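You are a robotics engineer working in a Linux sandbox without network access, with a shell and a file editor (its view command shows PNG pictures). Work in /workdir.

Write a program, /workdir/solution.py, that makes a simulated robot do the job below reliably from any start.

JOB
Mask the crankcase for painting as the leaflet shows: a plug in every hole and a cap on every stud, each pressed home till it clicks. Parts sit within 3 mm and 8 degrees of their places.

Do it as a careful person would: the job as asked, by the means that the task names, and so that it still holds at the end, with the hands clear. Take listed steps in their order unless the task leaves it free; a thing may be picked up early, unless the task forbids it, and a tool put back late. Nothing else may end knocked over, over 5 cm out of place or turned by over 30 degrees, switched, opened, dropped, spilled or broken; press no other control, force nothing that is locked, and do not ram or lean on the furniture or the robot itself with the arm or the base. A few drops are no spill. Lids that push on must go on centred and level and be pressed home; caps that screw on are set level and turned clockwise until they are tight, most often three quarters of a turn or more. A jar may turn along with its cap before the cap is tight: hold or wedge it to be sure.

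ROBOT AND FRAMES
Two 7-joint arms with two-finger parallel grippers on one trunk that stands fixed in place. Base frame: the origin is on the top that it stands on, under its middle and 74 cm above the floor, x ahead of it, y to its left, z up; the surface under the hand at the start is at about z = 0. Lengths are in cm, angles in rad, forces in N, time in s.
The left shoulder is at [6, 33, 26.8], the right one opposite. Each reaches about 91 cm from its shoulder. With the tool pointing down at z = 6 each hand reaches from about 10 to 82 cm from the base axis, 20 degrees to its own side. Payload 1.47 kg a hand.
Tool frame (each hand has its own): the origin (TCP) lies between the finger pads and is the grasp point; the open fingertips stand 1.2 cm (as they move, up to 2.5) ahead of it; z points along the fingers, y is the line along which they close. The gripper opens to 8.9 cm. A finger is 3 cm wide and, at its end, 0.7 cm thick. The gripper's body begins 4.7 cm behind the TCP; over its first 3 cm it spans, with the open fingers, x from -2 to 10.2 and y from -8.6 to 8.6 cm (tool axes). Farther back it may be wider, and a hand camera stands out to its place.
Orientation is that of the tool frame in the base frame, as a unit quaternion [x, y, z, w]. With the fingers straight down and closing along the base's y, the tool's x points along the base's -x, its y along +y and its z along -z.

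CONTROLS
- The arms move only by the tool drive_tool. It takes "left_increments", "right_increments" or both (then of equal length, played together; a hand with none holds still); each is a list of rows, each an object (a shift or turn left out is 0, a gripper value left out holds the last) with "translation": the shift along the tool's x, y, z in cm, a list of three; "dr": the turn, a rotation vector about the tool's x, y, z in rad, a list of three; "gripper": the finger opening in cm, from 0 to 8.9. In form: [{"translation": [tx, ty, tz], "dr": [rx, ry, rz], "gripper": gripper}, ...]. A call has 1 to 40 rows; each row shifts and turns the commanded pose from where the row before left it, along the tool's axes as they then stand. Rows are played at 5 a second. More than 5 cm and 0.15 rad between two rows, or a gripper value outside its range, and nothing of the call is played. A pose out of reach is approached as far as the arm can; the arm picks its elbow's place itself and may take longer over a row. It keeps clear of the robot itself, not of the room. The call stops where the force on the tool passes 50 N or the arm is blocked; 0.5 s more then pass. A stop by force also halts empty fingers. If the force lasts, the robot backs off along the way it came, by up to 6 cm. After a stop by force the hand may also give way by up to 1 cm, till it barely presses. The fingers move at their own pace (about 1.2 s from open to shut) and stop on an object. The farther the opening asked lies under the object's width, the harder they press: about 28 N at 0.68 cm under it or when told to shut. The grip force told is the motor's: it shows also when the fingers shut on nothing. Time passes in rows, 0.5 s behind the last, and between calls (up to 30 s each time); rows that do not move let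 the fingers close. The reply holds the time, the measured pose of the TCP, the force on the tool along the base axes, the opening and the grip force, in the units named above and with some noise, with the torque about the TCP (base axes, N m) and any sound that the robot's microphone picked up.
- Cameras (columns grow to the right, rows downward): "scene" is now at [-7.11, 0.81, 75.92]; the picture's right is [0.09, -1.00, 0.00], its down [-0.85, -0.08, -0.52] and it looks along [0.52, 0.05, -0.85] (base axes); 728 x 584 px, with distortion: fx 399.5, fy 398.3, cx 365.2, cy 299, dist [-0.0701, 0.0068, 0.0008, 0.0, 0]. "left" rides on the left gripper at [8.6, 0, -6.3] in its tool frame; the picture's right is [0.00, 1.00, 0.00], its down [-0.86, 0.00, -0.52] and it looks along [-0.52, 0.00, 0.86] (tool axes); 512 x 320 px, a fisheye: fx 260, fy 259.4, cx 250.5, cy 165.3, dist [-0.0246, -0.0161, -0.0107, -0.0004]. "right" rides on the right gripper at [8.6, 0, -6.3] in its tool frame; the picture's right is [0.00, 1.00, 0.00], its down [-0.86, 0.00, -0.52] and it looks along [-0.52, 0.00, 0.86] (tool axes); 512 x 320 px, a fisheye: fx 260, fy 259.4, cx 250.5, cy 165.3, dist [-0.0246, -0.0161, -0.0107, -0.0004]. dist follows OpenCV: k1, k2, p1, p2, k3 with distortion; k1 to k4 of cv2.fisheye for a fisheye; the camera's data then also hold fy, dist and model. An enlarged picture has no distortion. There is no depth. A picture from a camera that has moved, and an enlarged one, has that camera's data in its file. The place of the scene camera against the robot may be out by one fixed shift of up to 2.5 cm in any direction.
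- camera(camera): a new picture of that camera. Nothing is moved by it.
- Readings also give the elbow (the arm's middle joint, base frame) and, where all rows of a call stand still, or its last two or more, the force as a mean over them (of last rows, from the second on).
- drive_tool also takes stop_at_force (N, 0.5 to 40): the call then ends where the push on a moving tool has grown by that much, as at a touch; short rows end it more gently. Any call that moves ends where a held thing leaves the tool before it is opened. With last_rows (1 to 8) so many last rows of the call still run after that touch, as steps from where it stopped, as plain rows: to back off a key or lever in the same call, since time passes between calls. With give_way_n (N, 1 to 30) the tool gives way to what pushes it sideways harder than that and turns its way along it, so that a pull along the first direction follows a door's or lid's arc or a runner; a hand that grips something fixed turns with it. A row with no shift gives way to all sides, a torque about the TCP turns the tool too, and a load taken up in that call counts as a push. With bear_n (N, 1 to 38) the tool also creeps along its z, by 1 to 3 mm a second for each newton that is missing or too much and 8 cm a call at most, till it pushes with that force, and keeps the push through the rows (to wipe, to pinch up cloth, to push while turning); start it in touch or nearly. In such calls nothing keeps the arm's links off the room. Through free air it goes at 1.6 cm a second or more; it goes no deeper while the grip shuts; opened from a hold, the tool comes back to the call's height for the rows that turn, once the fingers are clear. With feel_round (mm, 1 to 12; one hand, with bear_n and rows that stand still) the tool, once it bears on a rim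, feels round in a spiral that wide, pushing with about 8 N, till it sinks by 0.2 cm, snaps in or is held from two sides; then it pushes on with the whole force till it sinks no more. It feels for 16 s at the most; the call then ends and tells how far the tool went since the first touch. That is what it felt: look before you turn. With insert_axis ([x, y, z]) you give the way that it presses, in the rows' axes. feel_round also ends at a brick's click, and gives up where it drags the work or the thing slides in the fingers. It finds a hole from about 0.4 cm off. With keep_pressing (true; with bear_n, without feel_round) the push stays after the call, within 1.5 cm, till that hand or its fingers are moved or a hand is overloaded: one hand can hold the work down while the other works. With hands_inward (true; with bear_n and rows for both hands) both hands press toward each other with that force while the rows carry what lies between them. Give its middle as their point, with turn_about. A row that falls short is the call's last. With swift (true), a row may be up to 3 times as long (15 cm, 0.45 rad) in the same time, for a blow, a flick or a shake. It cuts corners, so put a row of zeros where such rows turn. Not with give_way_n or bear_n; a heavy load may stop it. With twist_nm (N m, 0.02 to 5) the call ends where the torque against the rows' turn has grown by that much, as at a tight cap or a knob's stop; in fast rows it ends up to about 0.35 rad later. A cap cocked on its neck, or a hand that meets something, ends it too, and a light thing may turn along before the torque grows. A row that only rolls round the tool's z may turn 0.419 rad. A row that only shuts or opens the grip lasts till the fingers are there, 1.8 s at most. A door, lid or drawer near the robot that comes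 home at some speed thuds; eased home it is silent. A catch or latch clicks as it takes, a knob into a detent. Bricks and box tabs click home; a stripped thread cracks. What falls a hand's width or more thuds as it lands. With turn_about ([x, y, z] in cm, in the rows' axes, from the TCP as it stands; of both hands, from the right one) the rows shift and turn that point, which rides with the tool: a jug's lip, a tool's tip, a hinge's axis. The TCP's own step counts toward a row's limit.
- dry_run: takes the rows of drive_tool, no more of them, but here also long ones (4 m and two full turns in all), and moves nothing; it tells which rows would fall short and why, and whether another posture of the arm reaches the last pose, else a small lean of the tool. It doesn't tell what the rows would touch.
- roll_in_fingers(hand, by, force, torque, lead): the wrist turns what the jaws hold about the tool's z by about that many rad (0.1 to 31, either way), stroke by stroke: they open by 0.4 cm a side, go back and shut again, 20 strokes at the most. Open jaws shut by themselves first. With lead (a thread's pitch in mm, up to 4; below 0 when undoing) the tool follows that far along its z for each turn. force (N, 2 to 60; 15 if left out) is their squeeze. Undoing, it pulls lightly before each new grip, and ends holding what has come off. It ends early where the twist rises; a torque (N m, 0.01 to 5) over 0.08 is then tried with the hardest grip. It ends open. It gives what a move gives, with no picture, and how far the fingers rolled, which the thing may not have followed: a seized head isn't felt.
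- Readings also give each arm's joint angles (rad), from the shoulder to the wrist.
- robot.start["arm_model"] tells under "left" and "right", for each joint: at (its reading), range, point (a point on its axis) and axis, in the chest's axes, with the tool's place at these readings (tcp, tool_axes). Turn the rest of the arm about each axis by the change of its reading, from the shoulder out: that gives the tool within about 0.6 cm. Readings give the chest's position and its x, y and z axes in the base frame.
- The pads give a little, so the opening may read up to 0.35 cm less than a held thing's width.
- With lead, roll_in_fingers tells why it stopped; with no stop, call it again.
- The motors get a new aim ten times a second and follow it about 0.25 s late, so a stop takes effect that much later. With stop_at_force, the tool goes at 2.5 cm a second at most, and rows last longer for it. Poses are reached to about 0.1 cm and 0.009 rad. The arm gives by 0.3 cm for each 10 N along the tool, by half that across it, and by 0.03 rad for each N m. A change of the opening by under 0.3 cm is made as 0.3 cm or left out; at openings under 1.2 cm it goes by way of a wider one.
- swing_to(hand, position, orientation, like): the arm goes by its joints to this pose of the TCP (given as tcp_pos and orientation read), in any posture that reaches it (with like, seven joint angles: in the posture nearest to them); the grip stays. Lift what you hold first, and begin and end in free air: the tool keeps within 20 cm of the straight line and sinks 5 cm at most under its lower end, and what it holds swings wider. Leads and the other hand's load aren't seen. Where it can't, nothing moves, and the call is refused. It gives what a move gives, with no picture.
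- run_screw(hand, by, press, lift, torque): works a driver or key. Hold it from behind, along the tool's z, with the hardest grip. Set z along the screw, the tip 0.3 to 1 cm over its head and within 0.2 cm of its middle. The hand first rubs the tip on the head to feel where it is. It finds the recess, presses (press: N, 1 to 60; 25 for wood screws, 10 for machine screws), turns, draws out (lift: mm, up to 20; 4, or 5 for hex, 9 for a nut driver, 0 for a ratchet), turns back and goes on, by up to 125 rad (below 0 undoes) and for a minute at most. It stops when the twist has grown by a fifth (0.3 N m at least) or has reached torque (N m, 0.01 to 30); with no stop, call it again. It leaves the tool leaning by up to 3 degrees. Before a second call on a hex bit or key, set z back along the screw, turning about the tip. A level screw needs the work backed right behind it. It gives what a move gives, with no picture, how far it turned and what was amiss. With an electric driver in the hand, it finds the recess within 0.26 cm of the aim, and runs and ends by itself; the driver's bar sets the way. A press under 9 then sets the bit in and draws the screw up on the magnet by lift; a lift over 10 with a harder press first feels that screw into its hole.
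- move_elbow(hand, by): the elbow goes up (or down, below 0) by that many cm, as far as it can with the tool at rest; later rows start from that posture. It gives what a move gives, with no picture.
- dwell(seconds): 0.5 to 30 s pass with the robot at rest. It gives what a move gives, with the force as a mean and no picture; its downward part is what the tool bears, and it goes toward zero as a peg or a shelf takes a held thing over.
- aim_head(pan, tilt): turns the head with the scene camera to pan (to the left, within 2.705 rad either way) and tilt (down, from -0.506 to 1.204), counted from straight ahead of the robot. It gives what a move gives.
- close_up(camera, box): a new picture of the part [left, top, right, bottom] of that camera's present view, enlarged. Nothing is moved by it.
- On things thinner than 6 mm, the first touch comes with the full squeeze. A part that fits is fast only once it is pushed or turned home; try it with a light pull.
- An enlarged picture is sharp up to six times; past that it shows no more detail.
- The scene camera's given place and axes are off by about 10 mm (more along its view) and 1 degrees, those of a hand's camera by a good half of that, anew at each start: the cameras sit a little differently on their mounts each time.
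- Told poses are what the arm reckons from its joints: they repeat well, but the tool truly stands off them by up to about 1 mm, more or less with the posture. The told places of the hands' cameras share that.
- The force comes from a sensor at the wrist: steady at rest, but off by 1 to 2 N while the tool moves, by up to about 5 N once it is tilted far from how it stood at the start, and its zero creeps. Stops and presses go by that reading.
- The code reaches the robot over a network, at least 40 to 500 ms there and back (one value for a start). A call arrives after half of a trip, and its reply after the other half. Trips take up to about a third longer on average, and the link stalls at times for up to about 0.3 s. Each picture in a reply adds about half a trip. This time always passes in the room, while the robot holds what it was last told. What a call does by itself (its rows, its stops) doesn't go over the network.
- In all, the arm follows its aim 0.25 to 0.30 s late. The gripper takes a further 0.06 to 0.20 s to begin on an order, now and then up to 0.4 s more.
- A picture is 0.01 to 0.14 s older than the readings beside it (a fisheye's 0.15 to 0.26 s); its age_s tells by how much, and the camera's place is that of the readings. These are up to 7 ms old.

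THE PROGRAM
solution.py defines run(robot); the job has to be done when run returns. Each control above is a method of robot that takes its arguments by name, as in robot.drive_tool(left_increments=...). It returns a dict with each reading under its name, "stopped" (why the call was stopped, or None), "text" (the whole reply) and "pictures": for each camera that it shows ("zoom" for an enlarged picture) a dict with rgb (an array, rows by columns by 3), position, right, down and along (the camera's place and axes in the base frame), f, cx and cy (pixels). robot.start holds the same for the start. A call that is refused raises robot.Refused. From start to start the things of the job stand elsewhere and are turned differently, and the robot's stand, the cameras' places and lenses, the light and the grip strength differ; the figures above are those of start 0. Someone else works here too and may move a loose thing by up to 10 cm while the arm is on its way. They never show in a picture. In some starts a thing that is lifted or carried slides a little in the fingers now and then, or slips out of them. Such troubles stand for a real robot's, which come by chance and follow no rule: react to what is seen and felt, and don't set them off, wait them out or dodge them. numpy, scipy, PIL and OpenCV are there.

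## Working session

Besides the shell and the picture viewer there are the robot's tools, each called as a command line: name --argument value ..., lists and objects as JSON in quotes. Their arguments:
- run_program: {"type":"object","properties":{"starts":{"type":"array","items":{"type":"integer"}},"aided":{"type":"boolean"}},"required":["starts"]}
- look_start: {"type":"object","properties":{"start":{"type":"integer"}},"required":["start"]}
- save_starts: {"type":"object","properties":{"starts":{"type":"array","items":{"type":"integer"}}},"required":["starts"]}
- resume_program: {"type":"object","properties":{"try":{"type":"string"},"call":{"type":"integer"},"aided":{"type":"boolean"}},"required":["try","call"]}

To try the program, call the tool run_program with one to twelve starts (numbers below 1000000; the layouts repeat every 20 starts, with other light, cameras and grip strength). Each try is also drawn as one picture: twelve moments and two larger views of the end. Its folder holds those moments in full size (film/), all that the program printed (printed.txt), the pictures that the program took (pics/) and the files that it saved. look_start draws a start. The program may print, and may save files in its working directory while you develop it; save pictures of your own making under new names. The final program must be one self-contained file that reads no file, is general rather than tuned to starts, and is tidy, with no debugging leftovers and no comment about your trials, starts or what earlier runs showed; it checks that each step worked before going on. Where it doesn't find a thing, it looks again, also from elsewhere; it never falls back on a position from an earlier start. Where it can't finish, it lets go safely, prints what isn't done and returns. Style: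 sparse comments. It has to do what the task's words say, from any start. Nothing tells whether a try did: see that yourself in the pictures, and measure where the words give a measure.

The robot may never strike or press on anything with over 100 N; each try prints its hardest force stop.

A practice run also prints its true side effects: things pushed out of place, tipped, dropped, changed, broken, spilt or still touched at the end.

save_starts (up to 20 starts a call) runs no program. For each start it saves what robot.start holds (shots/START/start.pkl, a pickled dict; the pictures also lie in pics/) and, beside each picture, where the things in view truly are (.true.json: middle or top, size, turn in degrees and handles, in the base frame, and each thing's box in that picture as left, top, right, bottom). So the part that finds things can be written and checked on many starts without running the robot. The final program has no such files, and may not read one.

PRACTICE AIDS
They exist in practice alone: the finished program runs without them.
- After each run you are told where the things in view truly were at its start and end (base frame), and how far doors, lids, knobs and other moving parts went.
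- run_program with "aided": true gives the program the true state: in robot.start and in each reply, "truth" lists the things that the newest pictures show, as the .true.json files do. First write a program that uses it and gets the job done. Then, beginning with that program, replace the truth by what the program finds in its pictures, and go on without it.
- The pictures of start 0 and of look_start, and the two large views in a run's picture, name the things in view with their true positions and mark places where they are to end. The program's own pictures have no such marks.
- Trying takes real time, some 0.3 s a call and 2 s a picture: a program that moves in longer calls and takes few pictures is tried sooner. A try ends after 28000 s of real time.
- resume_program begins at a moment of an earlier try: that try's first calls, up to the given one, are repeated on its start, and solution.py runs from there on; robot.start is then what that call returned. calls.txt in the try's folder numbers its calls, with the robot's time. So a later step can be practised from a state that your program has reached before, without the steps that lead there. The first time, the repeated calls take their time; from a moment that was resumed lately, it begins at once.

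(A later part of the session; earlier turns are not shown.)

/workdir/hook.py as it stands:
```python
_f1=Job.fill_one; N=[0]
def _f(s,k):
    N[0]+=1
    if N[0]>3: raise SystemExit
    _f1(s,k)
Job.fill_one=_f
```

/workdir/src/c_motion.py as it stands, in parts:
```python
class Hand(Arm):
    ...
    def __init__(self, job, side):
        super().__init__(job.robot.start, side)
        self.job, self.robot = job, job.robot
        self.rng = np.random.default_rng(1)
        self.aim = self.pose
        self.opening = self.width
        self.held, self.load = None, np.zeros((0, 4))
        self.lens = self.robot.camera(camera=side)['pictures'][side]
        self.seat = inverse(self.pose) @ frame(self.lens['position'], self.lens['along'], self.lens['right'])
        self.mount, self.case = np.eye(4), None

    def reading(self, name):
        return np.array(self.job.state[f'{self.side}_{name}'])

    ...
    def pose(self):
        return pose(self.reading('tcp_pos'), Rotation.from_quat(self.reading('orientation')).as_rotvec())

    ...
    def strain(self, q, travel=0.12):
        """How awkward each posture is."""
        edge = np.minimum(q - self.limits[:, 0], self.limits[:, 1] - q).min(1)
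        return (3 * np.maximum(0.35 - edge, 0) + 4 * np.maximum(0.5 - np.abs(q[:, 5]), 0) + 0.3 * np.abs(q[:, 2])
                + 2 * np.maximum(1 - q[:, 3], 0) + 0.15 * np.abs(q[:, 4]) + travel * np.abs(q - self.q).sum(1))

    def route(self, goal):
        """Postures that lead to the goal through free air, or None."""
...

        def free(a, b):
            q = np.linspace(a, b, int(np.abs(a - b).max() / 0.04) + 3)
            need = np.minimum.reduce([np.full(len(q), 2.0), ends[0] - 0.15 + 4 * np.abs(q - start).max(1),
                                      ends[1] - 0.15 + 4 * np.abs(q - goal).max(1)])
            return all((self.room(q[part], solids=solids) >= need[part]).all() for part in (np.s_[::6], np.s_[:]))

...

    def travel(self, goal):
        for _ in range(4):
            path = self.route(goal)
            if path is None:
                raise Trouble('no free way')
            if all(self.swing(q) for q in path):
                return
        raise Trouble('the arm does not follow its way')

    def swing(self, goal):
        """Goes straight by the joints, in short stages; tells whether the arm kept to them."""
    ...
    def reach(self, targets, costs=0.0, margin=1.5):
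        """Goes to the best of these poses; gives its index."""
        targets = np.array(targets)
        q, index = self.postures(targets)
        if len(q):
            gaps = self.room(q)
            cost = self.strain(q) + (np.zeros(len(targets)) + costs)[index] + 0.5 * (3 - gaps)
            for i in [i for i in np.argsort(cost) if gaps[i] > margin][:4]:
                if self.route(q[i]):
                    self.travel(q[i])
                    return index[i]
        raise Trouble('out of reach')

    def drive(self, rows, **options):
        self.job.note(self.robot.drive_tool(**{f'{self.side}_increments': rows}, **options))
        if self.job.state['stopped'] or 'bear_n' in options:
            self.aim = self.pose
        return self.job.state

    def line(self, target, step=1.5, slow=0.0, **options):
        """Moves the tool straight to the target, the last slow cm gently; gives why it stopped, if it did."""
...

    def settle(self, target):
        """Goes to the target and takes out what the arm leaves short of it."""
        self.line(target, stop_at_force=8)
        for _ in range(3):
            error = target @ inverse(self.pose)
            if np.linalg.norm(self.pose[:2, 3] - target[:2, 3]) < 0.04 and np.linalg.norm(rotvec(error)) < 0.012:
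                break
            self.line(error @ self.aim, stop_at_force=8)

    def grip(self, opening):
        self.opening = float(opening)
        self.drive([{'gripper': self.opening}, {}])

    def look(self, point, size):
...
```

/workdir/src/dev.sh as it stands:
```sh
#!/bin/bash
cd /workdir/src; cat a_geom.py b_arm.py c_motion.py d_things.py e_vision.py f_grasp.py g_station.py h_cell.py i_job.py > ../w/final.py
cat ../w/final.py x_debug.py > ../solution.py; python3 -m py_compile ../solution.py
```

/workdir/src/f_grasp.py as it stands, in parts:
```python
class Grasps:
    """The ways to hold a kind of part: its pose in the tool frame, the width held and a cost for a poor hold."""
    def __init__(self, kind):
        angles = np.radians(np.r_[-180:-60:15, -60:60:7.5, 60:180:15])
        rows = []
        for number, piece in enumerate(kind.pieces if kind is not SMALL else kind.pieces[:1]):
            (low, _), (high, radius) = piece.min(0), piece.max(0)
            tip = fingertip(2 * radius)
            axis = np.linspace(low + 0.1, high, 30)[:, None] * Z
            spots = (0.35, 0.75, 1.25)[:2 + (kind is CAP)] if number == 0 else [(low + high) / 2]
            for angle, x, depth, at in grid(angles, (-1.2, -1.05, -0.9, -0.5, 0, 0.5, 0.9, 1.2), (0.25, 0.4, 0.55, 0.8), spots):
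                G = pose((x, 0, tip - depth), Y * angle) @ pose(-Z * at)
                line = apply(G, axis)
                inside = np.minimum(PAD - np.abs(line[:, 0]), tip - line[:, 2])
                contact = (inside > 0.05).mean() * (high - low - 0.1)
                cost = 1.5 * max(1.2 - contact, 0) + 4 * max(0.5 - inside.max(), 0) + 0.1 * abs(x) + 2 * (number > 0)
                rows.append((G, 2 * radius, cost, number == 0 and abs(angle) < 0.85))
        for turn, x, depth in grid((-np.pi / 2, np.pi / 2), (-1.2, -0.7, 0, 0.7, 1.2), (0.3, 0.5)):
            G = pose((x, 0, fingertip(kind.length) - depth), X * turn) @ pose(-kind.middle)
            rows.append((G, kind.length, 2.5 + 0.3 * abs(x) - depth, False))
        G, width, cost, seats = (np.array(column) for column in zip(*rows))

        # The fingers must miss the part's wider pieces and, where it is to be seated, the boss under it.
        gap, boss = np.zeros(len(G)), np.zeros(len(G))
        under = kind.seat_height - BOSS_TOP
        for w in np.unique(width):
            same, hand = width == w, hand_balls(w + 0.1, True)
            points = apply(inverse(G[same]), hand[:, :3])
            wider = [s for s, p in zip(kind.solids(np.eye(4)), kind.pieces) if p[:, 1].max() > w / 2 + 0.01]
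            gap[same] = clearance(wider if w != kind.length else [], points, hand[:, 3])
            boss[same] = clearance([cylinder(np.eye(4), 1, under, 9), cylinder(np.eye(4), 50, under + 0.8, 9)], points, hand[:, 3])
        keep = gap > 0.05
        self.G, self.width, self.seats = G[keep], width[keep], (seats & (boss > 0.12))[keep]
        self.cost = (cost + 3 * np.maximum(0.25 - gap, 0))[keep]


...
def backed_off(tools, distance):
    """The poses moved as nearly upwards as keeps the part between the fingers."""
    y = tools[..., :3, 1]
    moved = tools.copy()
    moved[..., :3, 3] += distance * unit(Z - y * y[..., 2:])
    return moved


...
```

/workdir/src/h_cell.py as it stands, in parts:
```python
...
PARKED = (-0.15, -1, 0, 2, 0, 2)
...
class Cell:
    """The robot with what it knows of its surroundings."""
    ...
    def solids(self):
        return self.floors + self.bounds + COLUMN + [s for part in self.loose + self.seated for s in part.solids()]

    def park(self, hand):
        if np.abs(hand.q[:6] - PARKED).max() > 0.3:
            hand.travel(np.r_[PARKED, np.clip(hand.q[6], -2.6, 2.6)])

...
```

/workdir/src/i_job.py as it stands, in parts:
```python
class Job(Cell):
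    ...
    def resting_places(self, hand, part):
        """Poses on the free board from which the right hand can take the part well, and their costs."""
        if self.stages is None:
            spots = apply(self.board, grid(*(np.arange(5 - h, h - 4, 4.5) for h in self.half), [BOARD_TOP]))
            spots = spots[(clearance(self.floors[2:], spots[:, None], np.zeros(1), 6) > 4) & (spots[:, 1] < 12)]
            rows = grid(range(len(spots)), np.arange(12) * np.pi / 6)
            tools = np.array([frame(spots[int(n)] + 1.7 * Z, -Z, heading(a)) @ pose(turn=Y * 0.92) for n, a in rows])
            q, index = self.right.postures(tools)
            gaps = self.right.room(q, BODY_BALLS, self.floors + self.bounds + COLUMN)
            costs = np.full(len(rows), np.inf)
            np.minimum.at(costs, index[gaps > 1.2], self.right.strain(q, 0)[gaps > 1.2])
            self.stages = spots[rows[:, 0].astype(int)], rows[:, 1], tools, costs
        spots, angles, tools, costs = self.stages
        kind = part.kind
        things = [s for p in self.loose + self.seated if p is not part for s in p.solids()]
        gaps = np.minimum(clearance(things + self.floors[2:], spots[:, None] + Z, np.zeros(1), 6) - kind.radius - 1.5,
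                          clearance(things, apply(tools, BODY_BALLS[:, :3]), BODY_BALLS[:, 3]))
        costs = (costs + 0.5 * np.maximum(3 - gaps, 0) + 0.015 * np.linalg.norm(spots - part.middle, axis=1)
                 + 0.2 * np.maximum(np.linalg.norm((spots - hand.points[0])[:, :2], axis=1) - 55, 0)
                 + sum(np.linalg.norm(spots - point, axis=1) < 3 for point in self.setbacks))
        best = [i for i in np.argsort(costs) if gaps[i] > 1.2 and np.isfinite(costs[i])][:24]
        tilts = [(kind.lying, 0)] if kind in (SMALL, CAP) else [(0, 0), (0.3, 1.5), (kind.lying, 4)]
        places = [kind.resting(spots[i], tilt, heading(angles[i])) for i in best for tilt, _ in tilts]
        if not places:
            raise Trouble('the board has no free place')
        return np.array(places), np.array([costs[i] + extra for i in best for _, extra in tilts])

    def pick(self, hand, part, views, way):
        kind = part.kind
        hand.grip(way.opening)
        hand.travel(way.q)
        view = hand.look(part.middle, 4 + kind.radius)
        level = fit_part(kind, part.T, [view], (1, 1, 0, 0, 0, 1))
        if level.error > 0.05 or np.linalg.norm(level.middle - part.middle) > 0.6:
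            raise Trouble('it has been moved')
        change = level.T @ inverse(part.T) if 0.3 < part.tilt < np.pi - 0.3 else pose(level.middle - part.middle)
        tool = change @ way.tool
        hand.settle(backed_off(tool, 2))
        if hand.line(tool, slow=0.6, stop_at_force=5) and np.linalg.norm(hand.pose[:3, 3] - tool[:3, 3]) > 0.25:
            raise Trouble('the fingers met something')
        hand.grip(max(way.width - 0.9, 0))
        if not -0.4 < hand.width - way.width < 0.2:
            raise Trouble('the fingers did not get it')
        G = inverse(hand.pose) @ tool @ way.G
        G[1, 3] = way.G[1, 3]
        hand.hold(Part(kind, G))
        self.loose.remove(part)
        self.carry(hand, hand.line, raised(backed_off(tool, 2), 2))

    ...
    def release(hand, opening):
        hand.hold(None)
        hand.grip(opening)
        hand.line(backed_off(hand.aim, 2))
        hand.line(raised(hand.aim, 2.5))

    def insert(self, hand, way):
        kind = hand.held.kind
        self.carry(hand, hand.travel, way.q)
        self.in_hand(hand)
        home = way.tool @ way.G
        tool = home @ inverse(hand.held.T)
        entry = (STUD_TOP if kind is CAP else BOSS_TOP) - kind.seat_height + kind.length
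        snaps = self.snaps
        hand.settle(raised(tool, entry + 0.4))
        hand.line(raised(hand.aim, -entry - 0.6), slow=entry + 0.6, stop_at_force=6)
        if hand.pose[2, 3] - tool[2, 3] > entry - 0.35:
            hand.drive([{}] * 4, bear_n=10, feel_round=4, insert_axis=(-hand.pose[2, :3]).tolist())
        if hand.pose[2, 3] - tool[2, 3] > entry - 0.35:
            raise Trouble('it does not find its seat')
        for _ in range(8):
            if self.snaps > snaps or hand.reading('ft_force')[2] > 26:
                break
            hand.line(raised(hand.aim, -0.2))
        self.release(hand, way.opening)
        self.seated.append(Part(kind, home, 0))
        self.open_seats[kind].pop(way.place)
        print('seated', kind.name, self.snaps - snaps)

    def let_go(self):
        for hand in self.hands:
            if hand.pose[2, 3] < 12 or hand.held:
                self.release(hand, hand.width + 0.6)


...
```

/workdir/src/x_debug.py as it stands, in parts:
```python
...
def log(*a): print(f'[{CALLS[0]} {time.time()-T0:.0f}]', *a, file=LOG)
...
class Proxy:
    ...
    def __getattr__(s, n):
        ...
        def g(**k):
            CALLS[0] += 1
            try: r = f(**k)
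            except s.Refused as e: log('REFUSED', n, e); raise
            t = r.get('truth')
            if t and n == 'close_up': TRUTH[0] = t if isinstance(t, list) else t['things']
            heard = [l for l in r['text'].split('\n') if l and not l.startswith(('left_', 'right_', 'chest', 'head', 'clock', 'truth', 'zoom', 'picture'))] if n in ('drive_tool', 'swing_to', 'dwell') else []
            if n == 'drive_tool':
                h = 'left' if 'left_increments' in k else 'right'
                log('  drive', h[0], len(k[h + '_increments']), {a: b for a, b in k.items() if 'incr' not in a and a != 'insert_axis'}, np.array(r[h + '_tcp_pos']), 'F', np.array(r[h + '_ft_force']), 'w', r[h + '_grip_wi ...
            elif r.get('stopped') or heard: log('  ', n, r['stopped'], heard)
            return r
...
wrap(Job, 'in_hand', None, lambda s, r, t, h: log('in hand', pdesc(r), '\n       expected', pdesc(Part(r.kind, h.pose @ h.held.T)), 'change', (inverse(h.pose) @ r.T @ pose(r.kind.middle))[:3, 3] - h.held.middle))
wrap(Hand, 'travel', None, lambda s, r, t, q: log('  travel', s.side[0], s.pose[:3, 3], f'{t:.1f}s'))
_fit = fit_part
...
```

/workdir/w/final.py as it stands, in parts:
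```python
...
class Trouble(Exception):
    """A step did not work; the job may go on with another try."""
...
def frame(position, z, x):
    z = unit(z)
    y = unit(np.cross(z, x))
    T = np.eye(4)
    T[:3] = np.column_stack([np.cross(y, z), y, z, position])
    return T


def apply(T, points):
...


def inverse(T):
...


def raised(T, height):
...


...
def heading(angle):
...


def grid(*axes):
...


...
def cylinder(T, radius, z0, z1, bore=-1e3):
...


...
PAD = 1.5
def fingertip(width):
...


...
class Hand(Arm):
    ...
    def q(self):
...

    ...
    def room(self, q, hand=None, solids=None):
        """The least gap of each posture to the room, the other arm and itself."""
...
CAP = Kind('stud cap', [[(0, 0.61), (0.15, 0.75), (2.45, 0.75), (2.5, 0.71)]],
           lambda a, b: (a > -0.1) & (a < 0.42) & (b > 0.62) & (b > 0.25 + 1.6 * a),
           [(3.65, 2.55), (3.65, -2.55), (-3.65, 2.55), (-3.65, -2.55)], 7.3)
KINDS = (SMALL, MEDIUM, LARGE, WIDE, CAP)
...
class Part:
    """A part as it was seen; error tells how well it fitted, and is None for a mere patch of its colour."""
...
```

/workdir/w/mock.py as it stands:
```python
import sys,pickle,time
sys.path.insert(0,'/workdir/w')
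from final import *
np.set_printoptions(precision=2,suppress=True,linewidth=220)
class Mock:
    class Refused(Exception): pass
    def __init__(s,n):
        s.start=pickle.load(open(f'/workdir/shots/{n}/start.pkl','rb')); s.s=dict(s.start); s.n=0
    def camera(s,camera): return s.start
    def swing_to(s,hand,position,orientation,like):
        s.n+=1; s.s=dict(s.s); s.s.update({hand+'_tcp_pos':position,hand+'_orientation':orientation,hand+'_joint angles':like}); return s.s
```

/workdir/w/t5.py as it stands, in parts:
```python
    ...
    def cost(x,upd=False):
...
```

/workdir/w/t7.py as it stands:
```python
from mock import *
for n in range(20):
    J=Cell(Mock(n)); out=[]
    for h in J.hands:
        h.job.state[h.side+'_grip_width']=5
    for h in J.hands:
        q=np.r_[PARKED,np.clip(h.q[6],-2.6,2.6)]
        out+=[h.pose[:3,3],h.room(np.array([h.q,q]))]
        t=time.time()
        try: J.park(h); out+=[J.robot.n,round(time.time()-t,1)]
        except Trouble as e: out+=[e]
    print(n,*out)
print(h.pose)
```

View /workdir/w/m.png

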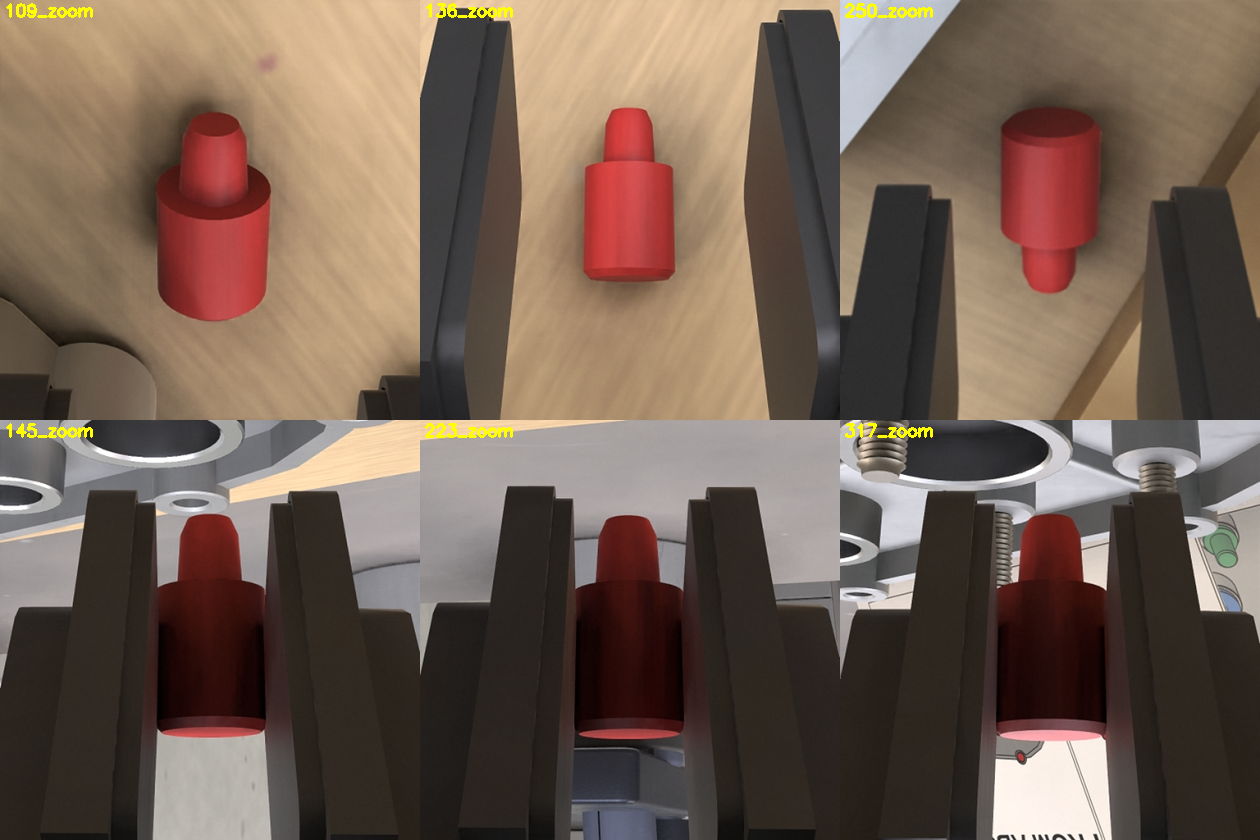

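```bash
cd /workdir/w; cat > t8.py <<'E'
from mock import *
J=Cell(Mock(16)); J.state['left_grip_width']=5; J.park(J.right); h=J.left
g=np.r_[PARKED,np.clip(h.q[6],-2.6,2.6)]; q=np.linspace(h.q,g,15); print(h.q, h.limits.T)
print(h.room(q)); print(h.room(q,solids=[]))
for s in J.solids(): print(h.room(q,solids=[s]))
E
python3 t8.py
```

```text
[ 1.26  1.1  -1.95  1.94  0.99  1.71  2.33] [[-2.93 -1.9  -2.93  0.07 -2.93 -1.54 -2.93]
 [ 2.93  1.94  2.93  3.04  2.93  2.99  2.93]]
[  2.13  -0.58  -3.36  -6.06  -7.63  -8.39  -9.34 -10.09 -10.48 -10.44  -9.79  -8.29  -5.65  -1.66   3.  ]
[3. 3. 3. 3. 3. 3. 3. 3. 3. 3. 3. 3. 3. 3. 3.]
[3. 3. 3. 3. 3. 3. 3. 3. 3. 3. 3. 3. 3. 3. 3.]
[3. 3. 3. 3. 3. 3. 3. 3. 3. 3. 3. 3. 3. 3. 3.]
[3. 3. 3. 3. 3. 3. 3. 3. 3. 3. 3. 3. 3. 3. 3.]
[  2.13  -0.58  -3.36  -6.06  -7.63  -8.39  -9.34 -10.09 -10.48 -10.44  -9.79  -8.29  -5.65  -1.66   3.  ]
[ 3.    0.38 -2.59 -4.12 -4.2  -2.99 -0.7   2.4   3.    3.    3.    3.    3.    3.    3.  ]
[3. 3. 3. 3. 3. 3. 3. 3. 3. 3. 3. 3. 3. 3. 3.]
[3. 3. 3. 3. 3. 3. 3. 3. 3. 3. 3. 3. 3. 3. 3.]
```

```bash
cd /workdir/src; python3 - <<'E'
s=open('c_motion.py').read()
a=s.index("        def free(a, b):"); b=s.index("    def travel(self, goal):")
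s=s[:a]+'''        def advance(a, b):
            """The posture up to which the way from a to b is free."""
            q = np.linspace(a, b, int(np.abs(a - b).max() / 0.04) + 3)
            need = np.minimum.reduce([np.full(len(q), 2.0), ends[0] - 0.15 + 4 * np.abs(q - start).max(1),
                                      ends[1] - 0.15 + 4 * np.abs(q - goal).max(1)])
            for first in range(0, len(q), 20):
                blocked = np.flatnonzero(self.room(q[first:first + 20], solids=solids) < need[first:first + 20])
                if len(blocked):
                    return q[max(first + blocked[0] - 3, 0)]
            return b

        def nearest(tree, q):
            return min(tree, key=lambda path: np.abs(path[-1] - q).sum())

        if advance(start, goal) is goal:
            return [goal]
        trees = [[[start]], [[goal]]]
        for n in range(500):
            near, far = trees[n % 2], trees[1 - n % 2]
            share = self.rng.uniform(0, 1, 7 if n % 4 > 1 else 1)
            via = np.clip(start + (goal - start) * share + self.rng.normal(0, 0.12 + n / 600, 7), *self.limits.T)
            path = nearest(near, via)
            via = advance(path[-1], via)
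            if np.abs(via - path[-1]).max() < 0.1:
                continue
            near.append(path + [via])
            back = nearest(far, via)
            if advance(back[-1], via) is via:
                whole = (near[-1] + back[::-1])[::-1 if n % 2 else 1]
                short = [0]
                while short[-1] < len(whole) - 1:
                    short.append(next(i for i in range(len(whole) - 1, short[-1], -1)
                                      if i == short[-1] + 1 or advance(whole[short[-1]], whole[i]) is whole[i]))
                return [whole[i] for i in short[1:]]
        return None

'''+s[b:]
a=s.index("    def settle(self, target):"); b=s.index("    def grip(self")
s=s[:a]+s[b:]
s=s.replace('''    def travel(self, goal):
        for _ in range(4):
            path = self.route(goal)
            if path is None:
                raise Trouble('no free way')
            if all(self.swing(q) for q in path):
                return
''','''    def travel(self, goal, path=None):
        for _ in range(4):
            path = path or self.route(goal)
            if path is None:
                raise Trouble('no free way')
            if all(self.swing(q) for q in path):
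                return
            path = None
''').replace('''                if self.route(q[i]):
                    self.travel(q[i])
''','''                path = self.route(q[i])
                if path:
                    self.travel(q[i], path)
''')
s=s.replace('''    def grip(self, opening):
        self.opening = float(opening)
        self.drive([{'gripper': self.opening}, {}])
''','''    def grip(self, opening):
        self.drive([{'gripper': float(np.clip(opening, 0, 8.9))}, {}])
''').replace("        self.opening = self.width\n","")
open('c_motion.py','w').write(s)

s=open('f_grasp.py').read()
a=s.index("            spots = (0.35"); b=s.index("                line = apply(G, axis)")
s=s[:a]+'''            spots = (0.35, 0.75, 1.25)[:2 + (kind is CAP)] if number == 0 else [(low + high) / 2]
            holds = [pose((x, 0, tip - depth), Y * angle) @ pose(-Z * at)
                     for angle, x, depth, at in grid(angles, (-1.2, -0.9, -0.5, 0, 0.5, 0.9, 1.2), (0.25, 0.4, 0.55, 0.8), spots)]
            # A lying part is taken with a corner of the pads, which reaches below its axis.
            holds += [pose((-PAD, 0, tip), Y * angle) @ pose((depth, 0, -at))
                      for angle, depth, at in grid(np.radians([30, 37.5, 45, 52.5]), radius - np.array([0.16, 0.28]),
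                                                   np.arange(0.25, high - 0.5, 0.15)) if number == 0]
            for G in holds:
'''+s[b:]
s=s.replace('''                cost = 1.5 * max(1.2 - contact, 0) + 4 * max(0.5 - inside.max(), 0) + 0.1 * abs(x) + 2 * (number > 0)
                rows.append((G, 2 * radius, cost, number == 0 and abs(angle) < 0.85))
''','''                cost = 1.5 * max(1.2 - contact, 0) + 4 * max(0.5 - inside.max(), 0) + 0.1 * abs(line[15, 0]) + 2 * (number > 0)
                rows.append((G, 2 * radius, cost, number == 0 and G[2, 2] > 0.6))
''')
s=s.replace("cylinder(np.eye(4), 50, under + 0.8, 9)","cylinder(np.eye(4), 50, under + 1.5, 9)")
open('f_grasp.py','w').write(s)

s=open('i_job.py').read()
s=s.replace("hand.settle(backed_off(tool, 2))","hand.line(backed_off(tool, 2), stop_at_force=8)")
s=s.replace("hand.settle(raised(tool, entry + 0.4))","hand.line(raised(tool, entry + 0.4), stop_at_force=8)")
s=s.replace("""            np.minimum.at(costs, index[gaps > 1.2], self.right.strain(q, 0)[gaps > 1.2])
""","""            np.minimum.at(costs, index[gaps > 1.2], (self.right.strain(q, 0) + 0.6 * (3 - gaps))[gaps > 1.2])
""")
a=s.index("        for _ in range(8):\n            if self.snaps"); b=s.index("    def let_go(self):")
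s=s[:a]+'''        clicked = self.snaps > snaps or self.push(hand, 26)
        self.release(hand, way.opening)
        part = Part(kind, home, 0)
        self.seated.append(part)
        self.open_seats[kind].pop(way.place)
        if not clicked:
            clicked = self.press(hand, part)
        print('seated', kind.name, clicked)

    def push(self, hand, most):
        """Pushes down step by step; tells whether the part clicked home before the force was reached."""
        snaps, rest = self.snaps, min(hand.reading('ft_force')[2], 2)
        for step in [0.5] + [0.2] * 12:
            hand.line(raised(hand.aim, -step), step=0.2)
            if self.snaps > snaps or hand.reading('ft_force')[2] - rest > most:
                break
        return self.snaps > snaps

    def press(self, hand, part):
        """Presses on the part's top with the shut fingertips."""
        hand.grip(0)
        poses = [frame(part.T[:3, 3] + Z * (fingertip(0) + 3), -Z, heading(yaw)) for yaw in np.arange(12) * np.pi / 6]
        above = poses[hand.reach(poses)]
        snaps = self.snaps
        hand.line(raised(above, -3.2), slow=1, stop_at_force=5)
        clicked = self.snaps > snaps or self.push(hand, 38)
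        hand.line(above)
        return clicked

'''+s[b:]
open('i_job.py','w').write(s)
s=open('x_debug.py').read()
s=s.replace("not l.startswith(('left_',","not l.startswith(('left j', 'right j', 'left_',")
s=s.replace("r['stopped'] or '', heard","(r['stopped'] or '')[:75], heard")
s=s.replace("lambda s, r, t, q: log('  travel'","lambda s, r, t, *q: log('  travel'")
open('x_debug.py','w').write(s)
E
./dev.sh; cd ../w; python3 t7.py | cut -c1-150; cat > t8.py <<'E'
from mock import *
for k in KINDS:
    g=Grasps(k); ang=np.degrees(np.arctan2(g.G[:,0,2],g.G[:,2,2])).round(1)
    print(k.name,len(g.G),g.seats.sum())
    for a in (30,37.5,45,52.5):
        c=apply(inverse(g.G),np.array([[-1.5,0,fingertip(2*k.grip_radius)]]))[:,0]
        m=g.seats&(ang==a)&(c[:,0]>-k.grip_radius+.13)
        i=np.flatnonzero(m)[np.argsort(g.cost[m])[:4]]
        print('  ',a,[(g.cost[j].round(2).item(),c[j,[0,2]].round(2).tolist()) for j in i])
E
python3 t8.py
```

```text
0 [46.2  -2.45 36.41] [3. 3.] 3 0.1 [37.43 38.15 32.36] [-0.45  3.  ] 5 0.0
1 [ 42.18 -19.12  28.87] [-8.59  3.  ] 5 0.1 [36.37 14.59 33.6 ] [-5.57  3.  ] 9 0.1
2 [ 43.83 -14.81  28.66] [-3.9  3. ] 6 0.6 [34.5  18.49 34.93] [-7.16  3.  ] 9 0.0
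3 [38.78 -5.56 32.11] [3. 3.] 3 0.1 [46.99 42.56 27.17] [-4.86  3.  ] 5 0.0
4 [ 42.32 -18.72  27.69] [-8.27  3.  ] 4 0.1 [35.58 16.21 34.  ] [-7.  3.] 8 0.1
5 [38.24 -8.31 35.8 ] [1.3 3. ] 5 0.2 [35.39 29.78 31.9 ] [-10.67   3.  ] 7 0.0
6 [38.83 -5.15 31.78] [3. 3.] 3 0.1 [38.71 25.39 35.61] [-12.1   3. ] 6 0.0
7 [37.99 -9.35 31.17] [0.04 3.  ] 4 0.2 [39.36 24.38 32.2 ] [-7.26  3.  ] 7 0.0
8 [ 37.82 -10.23  31.23] [-0.5  3. ] 4 0.3 [41.23 20.91 28.17] [-0.12  3.  ] 7 0.1
9 [ 33.53 -20.23  34.71] [-10.41   3.  ] 3 0.0 [43.42 16.01 25.73] [-1.43  3.  ] 8 0.3
10 [45.86 -6.12 25.94] [3. 3.] 3 0.1 [37.41 27.37 32.9 ] [-11.22   3.  ] 6 0.0
11 [45.46 -8.76 27.87] [3. 3.] 3 0.1 [36.49 28.45 35.24] [-10.69   3.  ] 5 0.0
12 [38.94 -4.17 32.74] [3. 3.] 3 0.1 [42.02 48.14 29.88] [-10.38   3.  ] 5 0.0
13 [ 37.53 -11.11  35.77] [-1.08  3.  ] 5 0.2 [35.07 17.39 33.99] [-4.98  3.  ] 8 0.1
14 [ 43.78 -14.96  27.76] [-4.03  3.  ] 7 0.5 [41.91 19.56 27.55] [-1.8  3. ] 10 0.1
15 [ 43.59 -15.53  26.41] [-4.64  3.  ] 5 0.6 [34.13 19.14 34.58] [-9.57  3.  ] 8 0.0
16 [38.13 -8.78 28.61] [0.98 3.  ] 4 0.5 [51.23 35.67 26.31] [2.13 3.  ] 13 0.8
17 [ 37.69 -10.62  35.23] [-0.83  3.  ] 4 0.2 [40.92 21.61 28.24] [-3.07  3.  ] 7 0.1
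18 [57.84 -5.54 26.37] [-2.04  3.  ] 3 0.0 [38.59 25.53 28.82] [-9.44  3.  ] 6 0.0
19 [ 44.07 -14.04  27.22] [-2.84  3.  ] 6 0.5 [35.4  16.72 34.3 ] [-5.92  3.  ] 9 0.1
[[-0.68 -0.72  0.14 19.65]
 [-0.73  0.69  0.02 35.08]
 [-0.11 -0.09 -0.99 48.72]
 [ 0.    0.    0.    1.  ]]
small plug 1860 501
   30 [(1.07, [-0.54, 0.7]), (1.17, [-0.53, 0.68]), (1.27, [-0.54, 0.55]), (1.47, [-0.54, 0.4])]
   37.5 [(1.19, [-0.54, 0.55]), (1.42, [-0.54, 0.4]), (1.49, [-0.48, 0.48]), (1.64, [-0.54, 0.25])]
   45 [(1.75, [-0.42, 0.4]), (1.95, [-0.42, 0.25]), (1.98, [-0.39, 0.31])]
   52.5 []
medium plug 1624 512
   30 [(1.27, [-0.59, 0.7]), (1.29, [-0.59, 0.4]), (1.38, [-0.59, 0.55]), (1.44, [-0.53, 0.68])]
   37.5 [(1.56, [-0.59, 0.25]), (1.78, [-0.59, 0.4]), (1.94, [-0.47, 0.55]), (1.96, [-0.48, 0.48])]
   45 [(1.83, [-0.6, 0.1])]
   52.5 []
large plug 1525 435
   30 [(1.66, [-0.59, 0.25]), (1.86, [-0.59, 0.4]), (2.07, [-0.47, 0.25]), (2.36, [-0.47, 0.4])]
   37.5 []
   45 []
   52.5 []
wide plug 1475 401
   30 []
   37.5 []
   45 []
   52.5 []
stud cap 2804 1164
   30 [(0.36, [-0.59, 1.0]), (0.42, [-0.59, 1.6]), (0.43, [-0.59, 1.15]), (0.56, [-0.59, 1.45])]
   37.5 [(0.66, [-0.59, 0.85]), (0.66, [-0.59, 1.0]), (0.69, [-0.57, 1.0]), (0.71, [-0.59, 1.15])]
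   45 [(0.62, [-0.6, 0.93]), (0.65, [-0.6, 1.0]), (0.66, [-0.59, 0.85]), (0.68, [-0.59, 1.0])]
   52.5 []
```

```bash
cd /workdir; rm hook.py
```

```text
(no output)
```

run_program --starts '[0,6]' --aided true

```text
start 0: the program ran to its end; ended at 1735 s after 1158 calls; force stops 0; side effects: none; picture: runs/015_start0/film.png
truly, at the start (base frame, cm): small plug middle [50.5, 29.2, 1.9], turned -125.0 degrees; small plug middle [40.6, 19.2, 1.9], turned 118.0 degrees; small plug middle [43.2, 38.2, 1.9], turned -157.0 degrees; small plug middle [37.0, 23.5, 2.6], turned -90.0 degrees; small plug middle [46.2, 31.9, 1.9], turned -145.0 degrees; small plug middle [50.3, 16.7, 1.9], turned -66.0 degrees; small plug middle [49.9, 38.6, 1.9], turned -172.0 degrees; small plug middle [48.6, 10.5, 1.9], turned 145.0 degrees; medium plug middle [41.2, 32.7, 2.6], turned 59.0 degrees; medium plug middle [33.2, 38.5, 2.6], turned 61.0 degrees; large plug middle [35.4, -14.2, 2.6], turned -80.0 degrees; large plug middle [31.5, -20.9, 2.6], turned -46.0 degrees; wide plug middle [39.3, -34.5, 2.1], turned 37.0 degrees; stud cap middle [50.3, -7.3, 1.9], turned -113.0 degrees; stud cap middle [42.6, -26.2, 1.9], turned 166.0 degrees; stud cap middle [48.9, 5.0, 1.9], turned 128.0 degrees
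truly, at the end (base frame, cm): small plug middle [33.7, 15.3, 5.2], turned 5.0 degrees; small plug middle [41.4, 15.3, 5.2], turned 174.0 degrees; small plug middle [44.1, -3.6, 5.2], turned -96.0 degrees; small plug middle [45.3, 8.6, 5.2], turned -107.0 degrees; small plug middle [31.1, -3.6, 5.2], turned -162.0 degrees; small plug middle [34.7, -9.4, 5.2], turned -4.0 degrees; small plug middle [29.9, 8.6, 5.2], turned 49.0 degrees; small plug middle [40.6, -9.4, 5.2], turned -17.0 degrees; medium plug middle [33.8, 0.0, 5.3], turned 0.0 degrees; medium plug middle [40.2, -5.4, 5.3], turned 1.0 degrees; large plug middle [39.8, 0.0, 5.3], turned -60.0 degrees; large plug middle [35.4, -5.2, 5.3], turned -16.0 degrees; wide plug middle [37.6, 8.6, 5.3], turned 130.0 degrees; stud cap middle [43.8, 10.6, 4.8], turned 172.0 degrees; stud cap middle [34.0, 6.1, 6.1], turned -101.0 degrees; stud cap middle [34.0, 11.1, 6.1], turned -152.0 degrees
seated small plug True
seated small plug True
seated small plug True
seated small plug True
seated small plug True
seated small plug True
seated small plug True
seated small plug True
seated medium plug True
seated medium plug True
seated large plug True
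seated large plug True
wide plug: it has been moved
wide plug: it is not where it was
wide plug: it is not where it was
seated wide plug True
seated stud cap True
seated stud cap True
stud cap: the fingers did not get it
stud cap: it does not find its seat
seated stud cap True
stud cap: there is no way to take it
stud cap: it does not find its seat
stud cap: there is no way to take it
stud cap: there is no way to take it
stud cap: there is no way to take it
stud cap: there is no way to take it
stud cap: there is no way to take it
stud cap: there is no way to take it
stud cap: there is no way to take it
stud cap: it does not find its seat
stud cap: it does not find its seat
refused [ 0.52  0.46  0.65  2.04  1.66 -0.41 -1.58] [ 0.43  0.49  0.45  1.93  1.31  0.26 -0.55] it found no way there; nothing moved
stud cap: the move was refused
Stopped: the move was refused

start 6: the program ran to its end; ended at 3039 s after 1814 calls; force stops 0; side effects: none; picture: runs/015_start6/film.png
truly, at the start (base frame, cm): small plug middle [53.2, 31.5, 1.2], turned 0.0 degrees; small plug middle [43.8, 14.7, 1.9], turned 68.0 degrees; small plug middle [37.8, 33.1, 1.9], turned -130.0 degrees; small plug middle [49.1, 18.7, 1.9], turned -160.0 degrees; small plug middle [41.8, 26.3, 1.9], turned -10.0 degrees; small plug middle [49.9, 9.6, 1.9], turned -10.0 degrees; small plug middle [46.1, 26.3, 1.9], turned -102.0 degrees; small plug middle [36.4, 14.1, 1.9], turned -119.0 degrees; medium plug middle [35.1, 28.5, 2.6], turned 18.0 degrees; medium plug middle [31.7, 36.3, 1.1], turned -176.0 degrees; large plug middle [35.3, -20.7, 2.6], turned -179.0 degrees; large plug middle [40.6, -35.1, 2.6], turned 107.0 degrees; wide plug middle [42.1, -42.8, 1.4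], turned 14.0 degrees; stud cap middle [48.7, -19.4, 2.0], turned -178.0 degrees; stud cap middle [49.0, -26.0, 2.0], turned 170.0 degrees; stud cap middle [49.3, -11.1, 2.0], turned -178.0 degrees
truly, at the end (base frame, cm): small plug middle [45.3, 3.6, 5.2], turned 94.0 degrees; small plug middle [41.4, 10.3, 5.2], turned 176.0 degrees; small plug middle [44.1, -8.6, 5.2], turned -55.0 degrees; small plug middle [29.9, 3.6, 5.2], turned 88.0 degrees; small plug middle [31.1, -8.6, 5.2], turned 138.0 degrees; small plug middle [40.5, -14.4, 5.2], turned -18.0 degrees; small plug middle [34.6, -14.4, 5.2], turned -108.0 degrees; small plug middle [33.7, 10.3, 5.2], turned 29.0 degrees; medium plug middle [33.8, -5.0, 5.3], turned -42.0 degrees; medium plug middle [25.3, -1.4, 2.3], turned -19.0 degrees; large plug middle [35.3, -20.7, 2.6], turned -179.0 degrees; large plug middle [40.6, -35.1, 2.6], turned 107.0 degrees; wide plug middle [42.1, -42.8, 1.4], turned 14.0 degrees; stud cap middle [48.6, -19.5, 1.9], turned -149.0 degrees; stud cap middle [48.9, -26.0, 1.9], turned -161.0 degrees; stud cap middle [49.2, -11.2, 1.9], turned -145.0 degrees
seated small plug True
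seated small plug True
seated small plug True
seated small plug True
small plug: the fingers met something
seated small plug True
seated small plug True
seated small plug True
small plug: the fingers met something
seated small plug True
seated medium plug True
medium plug: it does not lie as it should
medium plug: it does not lie as it should
medium plug: it does not lie as it should
medium plug: it does not lie as it should
medium plug: it does not lie as it should
medium plug: it does not lie as it should
medium plug: it does not lie as it should
medium plug: it does not lie as it should
medium plug: it does not lie as it should
medium plug: it does not lie as it should
medium plug: it does not lie as it should
medium plug: it does not lie as it should
Stopped: it does not lie as it should
```

```bash
cd /workdir/runs; tail -n1 015*/log.txt
```

```text
==> 015_start0/log.txt <==
[1158 990] END

==> 015_start6/log.txt <==
[1814 1545] END
```

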